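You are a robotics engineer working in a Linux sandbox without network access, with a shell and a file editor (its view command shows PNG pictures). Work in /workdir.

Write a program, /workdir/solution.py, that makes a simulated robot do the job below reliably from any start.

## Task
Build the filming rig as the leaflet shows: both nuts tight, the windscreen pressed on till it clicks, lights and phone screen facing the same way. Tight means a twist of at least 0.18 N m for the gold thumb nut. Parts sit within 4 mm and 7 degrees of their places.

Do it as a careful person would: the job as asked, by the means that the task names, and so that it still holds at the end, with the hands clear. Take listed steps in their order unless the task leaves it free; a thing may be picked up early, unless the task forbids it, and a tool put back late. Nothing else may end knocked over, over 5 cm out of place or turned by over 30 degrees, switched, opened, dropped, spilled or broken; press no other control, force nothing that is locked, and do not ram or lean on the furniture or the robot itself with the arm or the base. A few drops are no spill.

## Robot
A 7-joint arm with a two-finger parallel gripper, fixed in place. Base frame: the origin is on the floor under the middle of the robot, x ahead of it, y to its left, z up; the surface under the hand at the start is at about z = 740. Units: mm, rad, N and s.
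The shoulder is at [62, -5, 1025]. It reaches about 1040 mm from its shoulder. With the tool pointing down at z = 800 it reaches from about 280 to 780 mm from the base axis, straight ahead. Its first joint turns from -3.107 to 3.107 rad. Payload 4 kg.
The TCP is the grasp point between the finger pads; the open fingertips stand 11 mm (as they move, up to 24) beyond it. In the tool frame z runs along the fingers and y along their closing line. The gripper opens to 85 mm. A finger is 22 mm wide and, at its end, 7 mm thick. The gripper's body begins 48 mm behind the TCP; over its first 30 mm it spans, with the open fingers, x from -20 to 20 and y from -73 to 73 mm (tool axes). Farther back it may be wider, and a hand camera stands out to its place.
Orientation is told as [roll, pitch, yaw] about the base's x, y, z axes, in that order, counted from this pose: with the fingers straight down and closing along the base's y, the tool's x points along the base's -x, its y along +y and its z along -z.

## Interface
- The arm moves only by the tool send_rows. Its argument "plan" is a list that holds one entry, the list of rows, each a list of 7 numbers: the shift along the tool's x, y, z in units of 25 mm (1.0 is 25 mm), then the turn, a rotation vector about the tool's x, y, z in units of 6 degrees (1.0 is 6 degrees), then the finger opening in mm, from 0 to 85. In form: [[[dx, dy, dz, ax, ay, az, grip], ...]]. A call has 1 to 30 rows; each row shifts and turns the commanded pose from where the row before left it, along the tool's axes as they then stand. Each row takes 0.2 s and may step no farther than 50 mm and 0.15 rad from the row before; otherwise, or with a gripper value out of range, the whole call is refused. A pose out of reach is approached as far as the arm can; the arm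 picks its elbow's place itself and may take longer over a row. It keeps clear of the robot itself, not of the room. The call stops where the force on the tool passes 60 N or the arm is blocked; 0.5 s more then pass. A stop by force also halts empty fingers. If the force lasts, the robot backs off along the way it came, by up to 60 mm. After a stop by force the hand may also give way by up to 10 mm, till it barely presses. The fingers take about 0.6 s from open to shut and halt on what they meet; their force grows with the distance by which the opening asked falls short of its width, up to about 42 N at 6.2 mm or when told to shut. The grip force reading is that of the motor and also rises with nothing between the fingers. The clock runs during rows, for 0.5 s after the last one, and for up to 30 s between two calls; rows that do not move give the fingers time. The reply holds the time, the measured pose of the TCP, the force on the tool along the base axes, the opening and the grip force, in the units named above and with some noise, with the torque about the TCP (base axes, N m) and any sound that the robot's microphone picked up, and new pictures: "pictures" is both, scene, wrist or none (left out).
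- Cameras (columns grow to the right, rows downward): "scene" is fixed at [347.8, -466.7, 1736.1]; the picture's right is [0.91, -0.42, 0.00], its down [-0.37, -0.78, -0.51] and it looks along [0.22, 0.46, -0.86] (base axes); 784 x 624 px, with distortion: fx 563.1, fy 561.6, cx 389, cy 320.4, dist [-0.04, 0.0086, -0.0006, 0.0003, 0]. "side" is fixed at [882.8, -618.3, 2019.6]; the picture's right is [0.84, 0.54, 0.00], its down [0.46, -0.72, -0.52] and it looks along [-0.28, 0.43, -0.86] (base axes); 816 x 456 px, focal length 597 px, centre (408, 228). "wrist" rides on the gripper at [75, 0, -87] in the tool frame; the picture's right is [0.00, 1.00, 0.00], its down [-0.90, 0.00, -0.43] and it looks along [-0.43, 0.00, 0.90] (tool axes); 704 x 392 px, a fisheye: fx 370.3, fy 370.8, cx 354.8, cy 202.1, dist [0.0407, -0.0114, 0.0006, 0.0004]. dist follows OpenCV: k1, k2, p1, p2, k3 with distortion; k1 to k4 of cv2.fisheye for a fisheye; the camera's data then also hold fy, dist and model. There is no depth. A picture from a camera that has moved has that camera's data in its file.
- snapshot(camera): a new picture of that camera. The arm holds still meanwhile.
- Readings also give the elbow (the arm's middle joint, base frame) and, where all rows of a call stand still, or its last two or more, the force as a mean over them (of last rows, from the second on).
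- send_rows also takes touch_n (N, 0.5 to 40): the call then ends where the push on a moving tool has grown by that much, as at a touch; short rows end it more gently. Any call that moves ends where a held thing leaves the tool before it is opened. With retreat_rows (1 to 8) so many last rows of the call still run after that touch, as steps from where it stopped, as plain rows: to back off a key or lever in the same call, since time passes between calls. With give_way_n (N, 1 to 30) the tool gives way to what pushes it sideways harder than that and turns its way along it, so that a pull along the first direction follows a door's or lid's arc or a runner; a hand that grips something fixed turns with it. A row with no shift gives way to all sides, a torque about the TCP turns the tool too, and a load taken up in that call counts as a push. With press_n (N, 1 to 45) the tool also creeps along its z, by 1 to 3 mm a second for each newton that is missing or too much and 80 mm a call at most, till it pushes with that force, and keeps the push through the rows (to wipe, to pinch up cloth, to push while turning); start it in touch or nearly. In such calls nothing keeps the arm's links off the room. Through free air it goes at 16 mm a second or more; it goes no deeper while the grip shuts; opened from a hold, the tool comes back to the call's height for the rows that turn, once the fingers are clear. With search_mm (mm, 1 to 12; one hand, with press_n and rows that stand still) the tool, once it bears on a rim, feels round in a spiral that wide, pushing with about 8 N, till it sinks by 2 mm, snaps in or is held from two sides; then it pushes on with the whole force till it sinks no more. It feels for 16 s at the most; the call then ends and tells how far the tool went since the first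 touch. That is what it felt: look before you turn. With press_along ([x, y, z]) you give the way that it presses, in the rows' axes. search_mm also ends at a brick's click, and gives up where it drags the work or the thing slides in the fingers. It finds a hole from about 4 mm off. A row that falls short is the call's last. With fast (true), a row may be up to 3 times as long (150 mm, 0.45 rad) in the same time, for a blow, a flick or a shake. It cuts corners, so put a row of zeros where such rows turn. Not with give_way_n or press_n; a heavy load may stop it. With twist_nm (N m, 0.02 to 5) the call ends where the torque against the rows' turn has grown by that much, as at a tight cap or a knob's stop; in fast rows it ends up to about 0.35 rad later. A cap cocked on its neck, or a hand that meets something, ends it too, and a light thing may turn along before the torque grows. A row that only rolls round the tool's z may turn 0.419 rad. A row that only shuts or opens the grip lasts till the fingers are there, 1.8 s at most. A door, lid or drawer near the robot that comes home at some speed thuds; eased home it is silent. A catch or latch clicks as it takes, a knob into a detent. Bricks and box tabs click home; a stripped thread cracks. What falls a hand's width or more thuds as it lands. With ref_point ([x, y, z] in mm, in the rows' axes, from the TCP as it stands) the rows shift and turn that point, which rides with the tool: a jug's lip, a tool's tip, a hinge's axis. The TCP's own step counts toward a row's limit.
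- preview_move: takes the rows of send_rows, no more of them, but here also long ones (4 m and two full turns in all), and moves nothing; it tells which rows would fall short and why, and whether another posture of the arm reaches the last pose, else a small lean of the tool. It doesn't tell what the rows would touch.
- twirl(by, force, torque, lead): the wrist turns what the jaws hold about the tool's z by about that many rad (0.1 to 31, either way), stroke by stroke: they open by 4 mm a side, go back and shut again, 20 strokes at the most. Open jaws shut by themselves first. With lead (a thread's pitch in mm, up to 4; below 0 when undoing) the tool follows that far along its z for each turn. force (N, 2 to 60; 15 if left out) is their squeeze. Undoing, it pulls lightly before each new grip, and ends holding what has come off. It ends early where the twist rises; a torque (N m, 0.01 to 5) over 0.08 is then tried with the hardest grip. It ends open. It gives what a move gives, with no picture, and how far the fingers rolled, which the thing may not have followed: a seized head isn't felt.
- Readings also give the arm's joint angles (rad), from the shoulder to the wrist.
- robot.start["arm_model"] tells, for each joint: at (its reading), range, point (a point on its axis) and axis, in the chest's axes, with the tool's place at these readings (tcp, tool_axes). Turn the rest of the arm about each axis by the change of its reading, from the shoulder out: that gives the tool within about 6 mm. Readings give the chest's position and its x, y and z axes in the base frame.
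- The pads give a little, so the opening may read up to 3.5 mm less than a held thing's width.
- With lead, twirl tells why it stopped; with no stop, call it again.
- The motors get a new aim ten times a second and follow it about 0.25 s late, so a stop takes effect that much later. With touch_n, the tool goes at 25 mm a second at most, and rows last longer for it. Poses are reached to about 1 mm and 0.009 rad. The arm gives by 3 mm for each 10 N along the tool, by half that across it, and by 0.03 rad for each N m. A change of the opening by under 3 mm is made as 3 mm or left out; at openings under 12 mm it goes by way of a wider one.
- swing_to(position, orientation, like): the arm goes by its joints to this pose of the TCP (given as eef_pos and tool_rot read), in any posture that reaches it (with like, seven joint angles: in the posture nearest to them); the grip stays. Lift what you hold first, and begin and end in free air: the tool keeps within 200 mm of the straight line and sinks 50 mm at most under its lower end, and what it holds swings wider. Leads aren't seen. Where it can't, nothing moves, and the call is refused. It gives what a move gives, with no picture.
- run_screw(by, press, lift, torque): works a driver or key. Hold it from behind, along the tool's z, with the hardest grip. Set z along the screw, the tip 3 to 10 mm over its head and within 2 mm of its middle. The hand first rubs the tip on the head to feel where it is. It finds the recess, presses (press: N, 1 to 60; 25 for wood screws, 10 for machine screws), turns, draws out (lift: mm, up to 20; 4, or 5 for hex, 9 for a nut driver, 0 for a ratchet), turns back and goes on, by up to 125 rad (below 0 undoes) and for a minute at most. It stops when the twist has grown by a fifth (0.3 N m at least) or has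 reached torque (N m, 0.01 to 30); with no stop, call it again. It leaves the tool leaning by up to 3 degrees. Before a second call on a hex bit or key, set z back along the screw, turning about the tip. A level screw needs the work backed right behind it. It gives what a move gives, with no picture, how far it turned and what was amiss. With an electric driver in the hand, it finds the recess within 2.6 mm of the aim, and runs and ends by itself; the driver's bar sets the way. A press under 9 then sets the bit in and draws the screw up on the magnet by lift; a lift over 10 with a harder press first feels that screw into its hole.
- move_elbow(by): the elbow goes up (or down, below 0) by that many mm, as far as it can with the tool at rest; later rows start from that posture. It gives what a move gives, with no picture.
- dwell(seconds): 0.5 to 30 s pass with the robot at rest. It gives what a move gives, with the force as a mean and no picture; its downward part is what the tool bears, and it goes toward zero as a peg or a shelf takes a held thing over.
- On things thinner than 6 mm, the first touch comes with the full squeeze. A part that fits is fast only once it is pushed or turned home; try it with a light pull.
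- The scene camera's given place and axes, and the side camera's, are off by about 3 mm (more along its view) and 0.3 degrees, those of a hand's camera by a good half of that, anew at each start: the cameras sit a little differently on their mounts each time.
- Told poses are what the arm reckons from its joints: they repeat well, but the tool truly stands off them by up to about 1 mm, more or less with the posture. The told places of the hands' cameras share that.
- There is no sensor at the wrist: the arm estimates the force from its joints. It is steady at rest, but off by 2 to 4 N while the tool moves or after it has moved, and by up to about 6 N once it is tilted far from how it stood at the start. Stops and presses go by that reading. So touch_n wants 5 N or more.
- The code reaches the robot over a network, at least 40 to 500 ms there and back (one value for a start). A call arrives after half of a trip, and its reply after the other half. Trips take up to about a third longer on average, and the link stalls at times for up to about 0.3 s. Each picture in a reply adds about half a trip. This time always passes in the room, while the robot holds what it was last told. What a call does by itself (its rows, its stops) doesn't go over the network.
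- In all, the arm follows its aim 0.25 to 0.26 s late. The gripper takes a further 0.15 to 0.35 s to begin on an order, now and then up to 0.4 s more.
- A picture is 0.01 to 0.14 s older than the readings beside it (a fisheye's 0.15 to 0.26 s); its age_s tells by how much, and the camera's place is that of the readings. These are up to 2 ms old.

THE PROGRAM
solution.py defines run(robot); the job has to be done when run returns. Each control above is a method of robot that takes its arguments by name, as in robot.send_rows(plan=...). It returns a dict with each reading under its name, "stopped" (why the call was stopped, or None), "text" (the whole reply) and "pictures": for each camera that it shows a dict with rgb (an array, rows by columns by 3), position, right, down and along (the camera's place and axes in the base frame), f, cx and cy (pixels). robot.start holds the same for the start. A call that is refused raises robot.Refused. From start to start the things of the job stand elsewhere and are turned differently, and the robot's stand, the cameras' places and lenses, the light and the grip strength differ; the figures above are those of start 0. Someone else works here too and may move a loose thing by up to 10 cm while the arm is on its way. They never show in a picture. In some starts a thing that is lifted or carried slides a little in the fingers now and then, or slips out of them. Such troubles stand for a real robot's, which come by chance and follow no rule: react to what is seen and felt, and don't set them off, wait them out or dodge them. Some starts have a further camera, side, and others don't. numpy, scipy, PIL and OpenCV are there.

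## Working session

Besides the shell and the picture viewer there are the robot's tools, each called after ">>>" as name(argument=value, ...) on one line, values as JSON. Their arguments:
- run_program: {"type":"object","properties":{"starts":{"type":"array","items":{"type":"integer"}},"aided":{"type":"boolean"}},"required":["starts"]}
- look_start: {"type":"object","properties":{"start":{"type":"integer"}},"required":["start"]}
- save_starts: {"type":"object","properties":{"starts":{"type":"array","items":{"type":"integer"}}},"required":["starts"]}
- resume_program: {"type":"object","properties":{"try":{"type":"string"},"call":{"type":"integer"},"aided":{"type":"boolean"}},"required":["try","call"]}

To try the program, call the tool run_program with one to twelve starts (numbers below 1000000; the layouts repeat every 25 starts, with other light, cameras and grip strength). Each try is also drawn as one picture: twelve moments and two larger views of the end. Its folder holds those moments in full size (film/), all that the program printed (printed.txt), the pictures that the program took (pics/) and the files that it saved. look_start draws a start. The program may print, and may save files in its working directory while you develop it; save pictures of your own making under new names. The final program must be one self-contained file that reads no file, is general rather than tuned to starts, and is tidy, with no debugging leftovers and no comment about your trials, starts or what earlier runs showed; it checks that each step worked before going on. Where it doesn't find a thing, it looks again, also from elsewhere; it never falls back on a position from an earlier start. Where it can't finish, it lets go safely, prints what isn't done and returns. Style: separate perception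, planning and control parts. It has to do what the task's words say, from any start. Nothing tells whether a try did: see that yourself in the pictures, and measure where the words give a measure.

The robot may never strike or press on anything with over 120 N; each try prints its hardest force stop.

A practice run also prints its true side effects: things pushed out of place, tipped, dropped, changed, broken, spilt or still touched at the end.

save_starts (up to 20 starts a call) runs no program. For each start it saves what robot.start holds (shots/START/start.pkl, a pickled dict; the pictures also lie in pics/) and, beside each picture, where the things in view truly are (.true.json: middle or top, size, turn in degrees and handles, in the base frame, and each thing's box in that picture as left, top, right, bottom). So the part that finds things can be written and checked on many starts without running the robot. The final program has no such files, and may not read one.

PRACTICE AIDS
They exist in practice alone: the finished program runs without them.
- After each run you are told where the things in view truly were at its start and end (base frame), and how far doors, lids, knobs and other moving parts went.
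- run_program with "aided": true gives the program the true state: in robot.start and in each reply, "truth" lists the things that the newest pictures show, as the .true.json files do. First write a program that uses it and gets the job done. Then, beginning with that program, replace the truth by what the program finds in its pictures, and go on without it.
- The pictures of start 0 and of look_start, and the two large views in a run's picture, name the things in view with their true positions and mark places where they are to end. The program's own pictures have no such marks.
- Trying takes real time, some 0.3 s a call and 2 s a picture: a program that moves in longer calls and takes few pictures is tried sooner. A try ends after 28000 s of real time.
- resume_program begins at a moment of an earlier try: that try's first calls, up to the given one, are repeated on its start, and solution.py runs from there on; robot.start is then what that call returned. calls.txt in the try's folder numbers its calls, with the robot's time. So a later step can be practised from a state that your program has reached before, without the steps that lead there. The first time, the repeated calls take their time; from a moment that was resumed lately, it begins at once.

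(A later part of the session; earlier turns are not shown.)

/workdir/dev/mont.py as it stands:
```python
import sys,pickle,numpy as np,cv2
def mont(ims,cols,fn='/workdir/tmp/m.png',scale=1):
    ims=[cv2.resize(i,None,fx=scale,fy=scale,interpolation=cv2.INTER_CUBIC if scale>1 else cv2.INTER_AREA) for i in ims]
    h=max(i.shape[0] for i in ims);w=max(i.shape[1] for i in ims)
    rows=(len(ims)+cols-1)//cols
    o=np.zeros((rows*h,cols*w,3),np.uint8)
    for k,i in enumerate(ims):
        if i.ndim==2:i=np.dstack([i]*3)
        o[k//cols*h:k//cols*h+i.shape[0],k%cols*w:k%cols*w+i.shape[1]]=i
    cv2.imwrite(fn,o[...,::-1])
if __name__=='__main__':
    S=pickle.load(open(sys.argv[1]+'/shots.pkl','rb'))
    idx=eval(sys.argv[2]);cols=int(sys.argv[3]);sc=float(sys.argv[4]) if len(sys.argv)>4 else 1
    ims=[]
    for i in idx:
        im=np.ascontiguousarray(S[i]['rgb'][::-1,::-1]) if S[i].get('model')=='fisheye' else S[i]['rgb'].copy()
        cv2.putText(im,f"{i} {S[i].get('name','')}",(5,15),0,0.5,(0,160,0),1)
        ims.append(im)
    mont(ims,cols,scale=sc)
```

>>> run_program(starts=[26,27,29,32,35,12,41,43,46,48], aided=true)

```text
start 26: the program ran to its end; ended at 45 s after 22 calls; force stops 0; side effects: none; picture: runs/010_start26/film.png
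truly, at the start (base frame, mm): filming rig base middle [562.0, 214.0, 786.0], turned 79.0 degrees; white battery pack middle [346.0, 356.0, 752.0], turned 6.0 degrees; pink rig bar middle [704.0, 388.0, 748.0], turned 88.0 degrees; stand ring light middle [634.0, -232.0, 827.0], turned 169.0 degrees; blue phone cradle middle [412.0, 28.0, 773.0], turned 23.0 degrees; grey fill light middle [396.0, -76.0, 751.0], turned -84.0 degrees; red microphone mount middle [570.0, -196.0, 760.0], turned 84.0 degrees; black pop shield middle [684.0, 33.0, 806.0], turned 169.0 degrees; purple phone middle [617.0, 526.0, 814.0], turned -16.0 degrees; yellow light filter middle [598.0, 458.0, 780.0], turned -16.0 degrees; silver pencil microphone middle [585.0, 414.0, 797.0], turned -16.0 degrees; gold thumb nut middle [470.0, -238.0, 747.0], turned 151.0 degrees; gold thumb nut middle [447.0, 92.0, 747.0], turned 158.0 degrees; orange windscreen middle [475.0, 367.0, 760.0], turned -14.0 degrees; slotted block middle [600.0, 467.0, 752.0], turned 74.0 degrees
truly, at the end (base frame, mm): filming rig base middle [562.0, 214.0, 786.0], turned 79.0 degrees; white battery pack middle [346.0, 356.0, 752.0], turned 6.0 degrees; pink rig bar middle [704.0, 388.0, 748.0], turned 88.0 degrees; stand ring light middle [634.0, -232.0, 827.0], turned 169.0 degrees; blue phone cradle middle [412.0, 28.0, 773.0], turned 23.0 degrees; grey fill light middle [396.0, -76.0, 751.0], turned -84.0 degrees; red microphone mount middle [570.0, -196.0, 760.0], turned 84.0 degrees; black pop shield middle [684.0, 33.0, 806.0], turned 169.0 degrees; purple phone middle [617.0, 526.0, 814.0], turned -16.0 degrees; yellow light filter middle [598.0, 458.0, 780.0], turned -16.0 degrees; silver pencil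 microphone middle [585.0, 414.0, 797.0], turned -16.0 degrees; gold thumb nut middle [470.0, -238.0, 747.0], turned 151.0 degrees; gold thumb nut middle [447.0, 92.0, 747.0], turned 158.0 degrees; orange windscreen middle [475.0, 367.0, 760.0], turned -14.0 degrees; peg block middle [659.0, -99.0, 751.0], turned -101.0 degrees; filming rig leaflet middle [862.0, 19.0, 873.0], turned -90.0 degrees
44.2 None

start 27: the program ran to its end; ended at 42 s after 22 calls; force stops 0; side effects: none; picture: runs/010_start27/film.png
truly, at the start (base frame, mm): filming rig base middle [560.0, 144.0, 786.0], turned -83.0 degrees; white battery pack middle [407.0, 218.0, 752.0], turned -14.0 degrees; pink rig bar middle [701.0, 116.0, 748.0], turned -94.0 degrees; stand ring light middle [597.0, -315.0, 827.0], turned 180.0 degrees; blue phone cradle middle [515.0, -98.0, 773.0], turned 137.0 degrees; grey fill light middle [433.0, -22.0, 751.0], turned -158.0 degrees; red microphone mount middle [714.0, -150.0, 760.0], turned -19.0 degrees; black pop shield middle [597.0, -45.0, 806.0], turned 180.0 degrees; purple phone middle [584.0, 441.0, 814.0], turned -4.0 degrees; yellow light filter middle [580.0, 371.0, 780.0], turned -4.0 degrees; silver pencil microphone middle [577.0, 325.0, 797.0], turned -4.0 degrees; gold thumb nut middle [438.0, -128.0, 747.0], turned 117.0 degrees; gold thumb nut middle [429.0, 98.0, 747.0], turned -155.0 degrees; orange windscreen middle [576.0, 503.0, 760.0], turned -78.0 degrees; peg block middle [597.0, -180.0, 751.0], turned -90.0 degrees
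truly, at the end (base frame, mm): filming rig base middle [560.0, 144.0, 786.0], turned -83.0 degrees; white battery pack middle [407.0, 218.0, 752.0], turned -14.0 degrees; pink rig bar middle [701.0, 116.0, 748.0], turned -94.0 degrees; stand ring light middle [597.0, -315.0, 827.0], turned 180.0 degrees; blue phone cradle middle [515.0, -98.0, 773.0], turned 137.0 degrees; grey fill light middle [433.0, -22.0, 751.0], turned -158.0 degrees; red microphone mount middle [714.0, -150.0, 760.0], turned -19.0 degrees; black pop shield middle [597.0, -45.0, 806.0], turned 180.0 degrees; purple phone middle [584.0, 441.0, 814.0], turned -4.0 degrees; yellow light filter middle [580.0, 371.0, 780.0], turned -4.0 degrees; silver pencil microphone middle [577.0, 325.0, 797.0], turned -4.0 degrees; gold thumb nut middle [438.0, -128.0, 747.0], turned 117.0 degrees; gold thumb nut middle [429.0, 98.0, 747.0], turned -155.0 degrees; orange windscreen middle [576.0, 503.0, 760.0], turned -78.0 degrees; peg block middle [597.0, -180.0, 751.0], turned -90.0 degrees
41.6 None

start 29: the program ran to its end; ended at 46 s after 22 calls; force stops 0; side effects: none; picture: runs/010_start29/film.png
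truly, at the start (base frame, mm): filming rig base middle [612.0, 135.0, 786.0], turned -90.0 degrees; white battery pack middle [484.0, 469.0, 752.0], turned 13.0 degrees; pink rig bar middle [467.0, 195.0, 748.0], turned -104.0 degrees; stand ring light middle [626.0, -345.0, 827.0], turned 176.0 degrees; blue phone cradle middle [487.0, -205.0, 773.0], turned -109.0 degrees; grey fill light middle [727.0, -140.0, 751.0], turned 30.0 degrees; red microphone mount middle [776.0, 46.0, 760.0], turned 143.0 degrees; black pop shield middle [645.0, -76.0, 806.0], turned 176.0 degrees; purple phone middle [591.0, 457.0, 814.0], turned 25.0 degrees; yellow light filter middle [620.0, 393.0, 780.0], turned 25.0 degrees; silver pencil microphone middle [639.0, 351.0, 797.0], turned 25.0 degrees; gold thumb nut middle [472.0, -45.0, 747.0], turned 150.0 degrees; gold thumb nut middle [707.0, 112.0, 747.0], turned 33.0 degrees; orange windscreen middle [830.0, 364.0, 760.0], turned 74.0 degrees; peg block middle [635.0, -210.0, 751.0], turned -94.0 degrees
truly, at the end (base frame, mm): filming rig base middle [612.0, 135.0, 786.0], turned -90.0 degrees; white battery pack middle [484.0, 469.0, 752.0], turned 13.0 degrees; pink rig bar middle [467.0, 195.0, 748.0], turned -104.0 degrees; stand ring light middle [626.0, -345.0, 827.0], turned 176.0 degrees; blue phone cradle middle [487.0, -205.0, 773.0], turned -109.0 degrees; grey fill light middle [727.0, -140.0, 751.0], turned 30.0 degrees; red microphone mount middle [776.0, 46.0, 760.0], turned 143.0 degrees; black pop shield middle [645.0, -76.0, 806.0], turned 176.0 degrees; purple phone middle [591.0, 457.0, 814.0], turned 25.0 degrees; yellow light filter middle [620.0, 393.0, 780.0], turned 25.0 degrees; silver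 pencil microphone middle [639.0, 351.0, 797.0], turned 25.0 degrees; gold thumb nut middle [472.0, -45.0, 747.0], turned 150.0 degrees; gold thumb nut middle [707.0, 112.0, 747.0], turned 33.0 degrees; orange windscreen middle [830.0, 364.0, 760.0], turned 74.0 degrees; peg block middle [635.0, -210.0, 751.0], turned -94.0 degrees
44.8 None

start 32: the program ran to its end; ended at 50 s after 22 calls; force stops 0; side effects: none; picture: runs/010_start32/film.png
truly, at the start (base frame, mm): filming rig base middle [477.0, 158.0, 786.0], turned -134.0 degrees; white battery pack middle [370.0, 357.0, 752.0], turned 100.0 degrees; pink rig bar middle [682.0, 371.0, 748.0], turned -86.0 degrees; stand ring light middle [581.0, -325.0, 827.0], turned 177.0 degrees; blue phone cradle middle [812.0, -234.0, 773.0], turned -156.0 degrees; grey fill light middle [700.0, -66.0, 751.0], turned -101.0 degrees; red microphone mount middle [375.0, -94.0, 760.0], turned -148.0 degrees; black pop shield middle [597.0, -55.0, 806.0], turned 177.0 degrees; purple phone middle [559.0, 488.0, 814.0], turned 1.0 degrees; yellow light filter middle [561.0, 418.0, 780.0], turned 1.0 degrees; silver pencil microphone middle [562.0, 372.0, 797.0], turned 1.0 degrees; gold thumb nut middle [838.0, -121.0, 747.0], turned -66.0 degrees; gold thumb nut middle [430.0, -2.0, 747.0], turned -22.0 degrees; orange windscreen middle [589.0, 308.0, 760.0], turned 94.0 degrees; peg block middle [589.0, -190.0, 751.0], turned -93.0 degrees
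truly, at the end (base frame, mm): filming rig base middle [477.0, 158.0, 786.0], turned -134.0 degrees; white battery pack middle [370.0, 357.0, 752.0], turned 100.0 degrees; pink rig bar middle [682.0, 371.0, 748.0], turned -86.0 degrees; stand ring light middle [581.0, -325.0, 827.0], turned 177.0 degrees; blue phone cradle middle [812.0, -234.0, 773.0], turned -156.0 degrees; grey fill light middle [700.0, -66.0, 751.0], turned -101.0 degrees; red microphone mount middle [375.0, -94.0, 760.0], turned -148.0 degrees; black pop shield middle [597.0, -55.0, 806.0], turned 177.0 degrees; purple phone middle [559.0, 488.0, 814.0], turned 1.0 degrees; yellow light filter middle [561.0, 418.0, 780.0], turned 1.0 degrees; silver pencil microphone middle [562.0, 372.0, 797.0], turned 1.0 degrees; gold thumb nut middle [838.0, -121.0, 747.0], turned -66.0 degrees; gold thumb nut middle [430.0, -2.0, 747.0], turned -22.0 degrees; orange windscreen middle [589.0, 308.0, 760.0], turned 94.0 degrees; peg block middle [589.0, -190.0, 751.0], turned -93.0 degrees
48.4 None

start 35: the program ran to its end; ended at 39 s after 22 calls; force stops 0; side effects: none; picture: runs/010_start35/film.png
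truly, at the start (base frame, mm): filming rig base middle [452.0, 166.0, 786.0], turned -149.0 degrees; white battery pack middle [484.0, 335.0, 752.0], turned -5.0 degrees; pink rig bar middle [665.0, 135.0, 748.0], turned -90.0 degrees; stand ring light middle [597.0, -315.0, 827.0], turned -180.0 degrees; blue phone cradle middle [711.0, -66.0, 773.0], turned -85.0 degrees; grey fill light middle [641.0, -395.0, 751.0], turned -53.0 degrees; red microphone mount middle [756.0, -207.0, 760.0], turned -67.0 degrees; black pop shield middle [597.0, -45.0, 806.0], turned -180.0 degrees; purple phone middle [587.0, 522.0, 814.0], turned -6.0 degrees; yellow light filter middle [580.0, 452.0, 780.0], turned -6.0 degrees; silver pencil microphone middle [575.0, 406.0, 797.0], turned -6.0 degrees; gold thumb nut middle [407.0, -39.0, 747.0], turned 26.0 degrees; gold thumb nut middle [524.0, -1.0, 747.0], turned -160.0 degrees; orange windscreen middle [560.0, 599.0, 760.0], turned -140.0 degrees
truly, at the end (base frame, mm): filming rig base middle [452.0, 166.0, 786.0], turned -149.0 degrees; white battery pack middle [484.0, 335.0, 752.0], turned -5.0 degrees; pink rig bar middle [665.0, 135.0, 748.0], turned -90.0 degrees; stand ring light middle [597.0, -315.0, 827.0], turned -180.0 degrees; blue phone cradle middle [711.0, -66.0, 773.0], turned -85.0 degrees; grey fill light middle [641.0, -395.0, 751.0], turned -53.0 degrees; red microphone mount middle [756.0, -207.0, 760.0], turned -67.0 degrees; black pop shield middle [597.0, -45.0, 806.0], turned -180.0 degrees; purple phone middle [587.0, 522.0, 814.0], turned -6.0 degrees; yellow light filter middle [580.0, 452.0, 780.0], turned -6.0 degrees; silver pencil microphone middle [575.0, 406.0, 797.0], turned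 -6.0 degrees; gold thumb nut middle [407.0, -39.0, 747.0], turned 26.0 degrees; gold thumb nut middle [524.0, -1.0, 747.0], turned -160.0 degrees; orange windscreen middle [560.0, 599.0, 760.0], turned -140.0 degrees; peg block middle [597.0, -180.0, 751.0], turned -90.0 degrees
38.8 None

start 12: the program ran to its end; ended at 38 s after 22 calls; force stops 0; side effects: none; picture: runs/010_start12/film.png
truly, at the start (base frame, mm): filming rig base middle [616.0, 61.0, 786.0], turned -83.0 degrees; white battery pack middle [830.0, 315.0, 752.0], turned 15.0 degrees; pink rig bar middle [737.0, 110.0, 748.0], turned 88.0 degrees; stand ring light middle [654.0, -364.0, 827.0], turned -179.0 degrees; blue phone cradle middle [759.0, -284.0, 773.0], turned 120.0 degrees; grey fill light middle [455.0, -28.0, 751.0], turned 157.0 degrees; red microphone mount middle [436.0, -147.0, 760.0], turned 57.0 degrees; black pop shield middle [650.0, -94.0, 806.0], turned -179.0 degrees; purple phone middle [532.0, 328.0, 814.0], turned -32.0 degrees; yellow light filter middle [495.0, 269.0, 780.0], turned -32.0 degrees; silver pencil microphone middle [471.0, 230.0, 797.0], turned -32.0 degrees; gold thumb nut middle [543.0, -138.0, 747.0], turned 15.0 degrees; gold thumb nut middle [450.0, 77.0, 747.0], turned 147.0 degrees; orange windscreen middle [691.0, 549.0, 760.0], turned -156.0 degrees; slotted block middle [500.0, 277.0, 752.0], turned 58.0 degrees
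truly, at the end (base frame, mm): filming rig base middle [616.0, 61.0, 786.0], turned -83.0 degrees; white battery pack middle [830.0, 315.0, 752.0], turned 15.0 degrees; pink rig bar middle [737.0, 110.0, 748.0], turned 88.0 degrees; stand ring light middle [654.0, -364.0, 827.0], turned -179.0 degrees; blue phone cradle middle [759.0, -284.0, 773.0], turned 120.0 degrees; grey fill light middle [455.0, -28.0, 751.0], turned 157.0 degrees; red microphone mount middle [436.0, -147.0, 760.0], turned 57.0 degrees; black pop shield middle [650.0, -94.0, 806.0], turned -179.0 degrees; purple phone middle [532.0, 328.0, 814.0], turned -32.0 degrees; yellow light filter middle [495.0, 269.0, 780.0], turned -32.0 degrees; silver pencil microphone middle [471.0, 230.0, 797.0], turned -32.0 degrees; gold thumb nut middle [543.0, -138.0, 747.0], turned 15.0 degrees; gold thumb nut middle [450.0, 77.0, 747.0], turned 147.0 degrees; orange windscreen middle [691.0, 549.0, 760.0], turned -156.0 degrees; peg block middle [652.0, -229.0, 751.0], turned -89.0 degrees
38.0 None

start 41: the program ran to its end; ended at 41 s after 22 calls; force stops 0; side effects: none; picture: runs/010_start41/film.png
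truly, at the start (base frame, mm): filming rig base middle [414.0, -464.0, 786.0], turned -137.0 degrees; white battery pack middle [393.0, -248.0, 752.0], turned 100.0 degrees; pink rig bar middle [486.0, -533.0, 748.0], turned -136.0 degrees; stand ring light middle [130.0, -777.0, 827.0], turned 134.0 degrees; blue phone cradle middle [369.0, -801.0, 773.0], turned -54.0 degrees; grey fill light middle [206.0, -409.0, 751.0], turned 19.0 degrees; red microphone mount middle [37.0, -650.0, 760.0], turned -114.0 degrees; black pop shield middle [324.0, -588.0, 806.0], turned 134.0 degrees; purple phone middle [680.0, -164.0, 814.0], turned -34.0 degrees; yellow light filter middle [641.0, -222.0, 780.0], turned -34.0 degrees; silver pencil microphone middle [616.0, -260.0, 797.0], turned -34.0 degrees; gold thumb nut middle [146.0, -497.0, 747.0], turned 125.0 degrees; gold thumb nut middle [194.0, -537.0, 747.0], turned 15.0 degrees; orange windscreen middle [659.0, 6.0, 760.0], turned -13.0 degrees; peg block middle [227.0, -683.0, 751.0], turned -136.0 degrees
truly, at the end (base frame, mm): filming rig base middle [414.0, -464.0, 786.0], turned -137.0 degrees; white battery pack middle [393.0, -248.0, 752.0], turned 100.0 degrees; pink rig bar middle [486.0, -533.0, 748.0], turned -136.0 degrees; stand ring light middle [130.0, -777.0, 827.0], turned 134.0 degrees; blue phone cradle middle [369.0, -801.0, 773.0], turned -54.0 degrees; grey fill light middle [206.0, -409.0, 751.0], turned 19.0 degrees; red microphone mount middle [37.0, -650.0, 760.0], turned -114.0 degrees; black pop shield middle [324.0, -588.0, 806.0], turned 134.0 degrees; purple phone middle [680.0, -164.0, 814.0], turned -34.0 degrees; yellow light filter middle [641.0, -222.0, 780.0], turned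 -34.0 degrees; silver pencil microphone middle [616.0, -260.0, 797.0], turned -34.0 degrees; gold thumb nut middle [146.0, -497.0, 747.0], turned 125.0 degrees; gold thumb nut middle [194.0, -537.0, 747.0], turned 15.0 degrees; orange windscreen middle [659.0, 6.0, 760.0], turned -13.0 degrees; peg block middle [227.0, -683.0, 751.0], turned -136.0 degrees
40.1 None

start 43: the program ran to its end; ended at 39 s after 25 calls; force stops 0; side effects: none; picture: runs/010_start43/film.png
truly, at the start (base frame, mm): filming rig base middle [357.0, 378.0, 786.0], turned 56.0 degrees; white battery pack middle [179.0, 449.0, 752.0], turned -40.0 degrees; pink rig bar middle [458.0, 558.0, 748.0], turned -43.0 degrees; stand ring light middle [716.0, 199.0, 827.0], turned -135.0 degrees; blue phone cradle middle [658.0, 327.0, 773.0], turned -55.0 degrees; grey fill light middle [736.0, 144.0, 751.0], turned 128.0 degrees; red microphone mount middle [470.0, 160.0, 760.0], turned -15.0 degrees; black pop shield middle [525.0, 390.0, 806.0], turned -135.0 degrees; purple phone middle [122.0, 826.0, 814.0], turned 37.0 degrees; yellow light filter middle [164.0, 770.0, 780.0], turned 37.0 degrees; silver pencil microphone middle [191.0, 733.0, 797.0], turned 37.0 degrees; gold thumb nut middle [447.0, 248.0, 747.0], turned -165.0 degrees; gold thumb nut middle [528.0, 277.0, 747.0], turned -126.0 degrees; orange windscreen middle [84.0, 622.0, 760.0], turned -90.0 degrees; slotted block middle [158.0, 778.0, 752.0], turned 127.0 degrees; filming rig leaflet middle [488.0, 795.0, 873.0], turned -31.0 degrees
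truly, at the end (base frame, mm): filming rig base middle [357.0, 378.0, 786.0], turned 56.0 degrees; white battery pack middle [179.0, 449.0, 752.0], turned -40.0 degrees; pink rig bar middle [458.0, 558.0, 748.0], turned -43.0 degrees; stand ring light middle [716.0, 199.0, 827.0], turned -135.0 degrees; blue phone cradle middle [658.0, 327.0, 773.0], turned -55.0 degrees; grey fill light middle [736.0, 144.0, 751.0], turned 128.0 degrees; red microphone mount middle [470.0, 160.0, 760.0], turned -15.0 degrees; black pop shield middle [525.0, 390.0, 806.0], turned -135.0 degrees; purple phone middle [122.0, 826.0, 814.0], turned 37.0 degrees; yellow light filter middle [164.0, 770.0, 780.0], turned 37.0 degrees; silver pencil microphone middle [191.0, 733.0, 797.0], turned 37.0 degrees; gold thumb nut middle [447.0, 248.0, 747.0], turned -165.0 degrees; gold thumb nut middle [528.0, 277.0, 747.0], turned -126.0 degrees; orange windscreen middle [84.0, 622.0, 760.0], turned -90.0 degrees; peg block middle [620.0, 295.0, 751.0], turned -45.0 degrees
hops [ 1.304 -0.082 -0.061  2.152 -0.012  0.386  0.01 ] [ 1.85827671e+00 -8.42509419e-02  0.00000000e+00  2.15342327e+00
  1.29831724e-16  3.83474227e-01 -5.95270525e-17]
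True
True
False
38.7 None

start 46: the program ran to its end; ended at 39 s after 22 calls; force stops 0; side effects: none; picture: runs/010_start46/film.png
truly, at the start (base frame, mm): filming rig base middle [570.0, 139.0, 786.0], turned 179.0 degrees; white battery pack middle [420.0, 292.0, 752.0], turned 47.0 degrees; pink rig bar middle [744.0, 108.0, 748.0], turned -89.0 degrees; stand ring light middle [632.0, -340.0, 827.0], turned -177.0 degrees; blue phone cradle middle [720.0, -433.0, 773.0], turned -141.0 degrees; grey fill light middle [781.0, -234.0, 750.0], turned 36.0 degrees; red microphone mount middle [440.0, 7.0, 760.0], turned 123.0 degrees; black pop shield middle [620.0, -70.0, 806.0], turned -177.0 degrees; purple phone middle [627.0, 460.0, 814.0], turned -1.0 degrees; yellow light filter middle [625.0, 390.0, 780.0], turned -1.0 degrees; silver pencil microphone middle [625.0, 344.0, 797.0], turned -1.0 degrees; gold thumb nut middle [697.0, -159.0, 747.0], turned -173.0 degrees; gold thumb nut middle [483.0, -100.0, 747.0], turned 167.0 degrees; orange windscreen middle [718.0, 423.0, 760.0], turned -134.0 degrees; peg block middle [626.0, -205.0, 751.0], turned -87.0 degrees
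truly, at the end (base frame, mm): filming rig base middle [570.0, 139.0, 786.0], turned 179.0 degrees; white battery pack middle [420.0, 292.0, 752.0], turned 47.0 degrees; pink rig bar middle [744.0, 108.0, 748.0], turned -89.0 degrees; stand ring light middle [632.0, -340.0, 827.0], turned -177.0 degrees; blue phone cradle middle [720.0, -433.0, 773.0], turned -141.0 degrees; grey fill light middle [781.0, -234.0, 750.0], turned 36.0 degrees; red microphone mount middle [440.0, 7.0, 760.0], turned 123.0 degrees; black pop shield middle [620.0, -70.0, 806.0], turned -177.0 degrees; purple phone middle [627.0, 460.0, 814.0], turned -1.0 degrees; yellow light filter middle [625.0, 390.0, 780.0], turned -1.0 degrees; silver pencil microphone middle [625.0, 344.0, 797.0], turned -1.0 degrees; gold thumb nut middle [697.0, -159.0, 747.0], turned -173.0 degrees; gold thumb nut middle [483.0, -100.0, 747.0], turned 167.0 degrees; orange windscreen middle [718.0, 423.0, 760.0], turned -134.0 degrees; peg block middle [626.0, -205.0, 751.0], turned -87.0 degrees
38.7 None

start 48: the program ran to its end; ended at 40 s after 22 calls; force stops 0; side effects: none; picture: runs/010_start48/film.png
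truly, at the start (base frame, mm): filming rig base middle [498.0, 313.0, 786.0], turned -71.0 degrees; white battery pack middle [761.0, 596.0, 752.0], turned 60.0 degrees; pink rig bar middle [695.0, 315.0, 748.0], turned -94.0 degrees; stand ring light middle [653.0, -216.0, 827.0], turned -172.0 degrees; blue phone cradle middle [451.0, -209.0, 773.0], turned 178.0 degrees; grey fill light middle [667.0, -36.0, 780.0], turned -46.0 degrees; red microphone mount middle [369.0, -125.0, 760.0], turned -72.0 degrees; black pop shield middle [615.0, 51.0, 806.0], turned -172.0 degrees; purple phone middle [530.0, 597.0, 814.0], turned -25.0 degrees; yellow light filter middle [500.0, 534.0, 780.0], turned -25.0 degrees; silver pencil microphone middle [480.0, 493.0, 797.0], turned -25.0 degrees; gold thumb nut middle [578.0, 117.0, 747.0], turned -33.0 degrees; gold thumb nut middle [536.0, -137.0, 747.0], turned 162.0 degrees; orange windscreen middle [404.0, 671.0, 760.0], turned -163.0 degrees; slotted block middle [504.0, 542.0, 752.0], turned 65.0 degrees
truly, at the end (base frame, mm): filming rig base middle [498.0, 313.0, 786.0], turned -71.0 degrees; white battery pack middle [761.0, 596.0, 752.0], turned 60.0 degrees; pink rig bar middle [695.0, 315.0, 748.0], turned -94.0 degrees; stand ring light middle [653.0, -216.0, 827.0], turned -172.0 degrees; blue phone cradle middle [451.0, -209.0, 773.0], turned 178.0 degrees; grey fill light middle [667.0, -36.0, 780.0], turned -46.0 degrees; red microphone mount middle [369.0, -125.0, 760.0], turned -72.0 degrees; black pop shield middle [615.0, 51.0, 806.0], turned -172.0 degrees; purple phone middle [530.0, 597.0, 814.0], turned -25.0 degrees; yellow light filter middle [500.0, 534.0, 780.0], turned -25.0 degrees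; silver pencil microphone middle [480.0, 493.0, 797.0], turned -25.0 degrees; gold thumb nut middle [578.0, 117.0, 747.0], turned -33.0 degrees; gold thumb nut middle [536.0, -137.0, 747.0], turned 162.0 degrees; orange windscreen middle [404.0, 671.0, 760.0], turned -163.0 degrees; peg block middle [634.0, -83.0, 751.0], turned -82.0 degrees; filming rig leaflet middle [862.0, 132.0, 873.0], turned -92.0 degrees
39.6 None
```

```bash
cd /workdir; python3 dev/mont.py runs/009_start25 "[1,3,4,5,6,7,8,9,10]" 3 0.9
```

```text
(no output)
```

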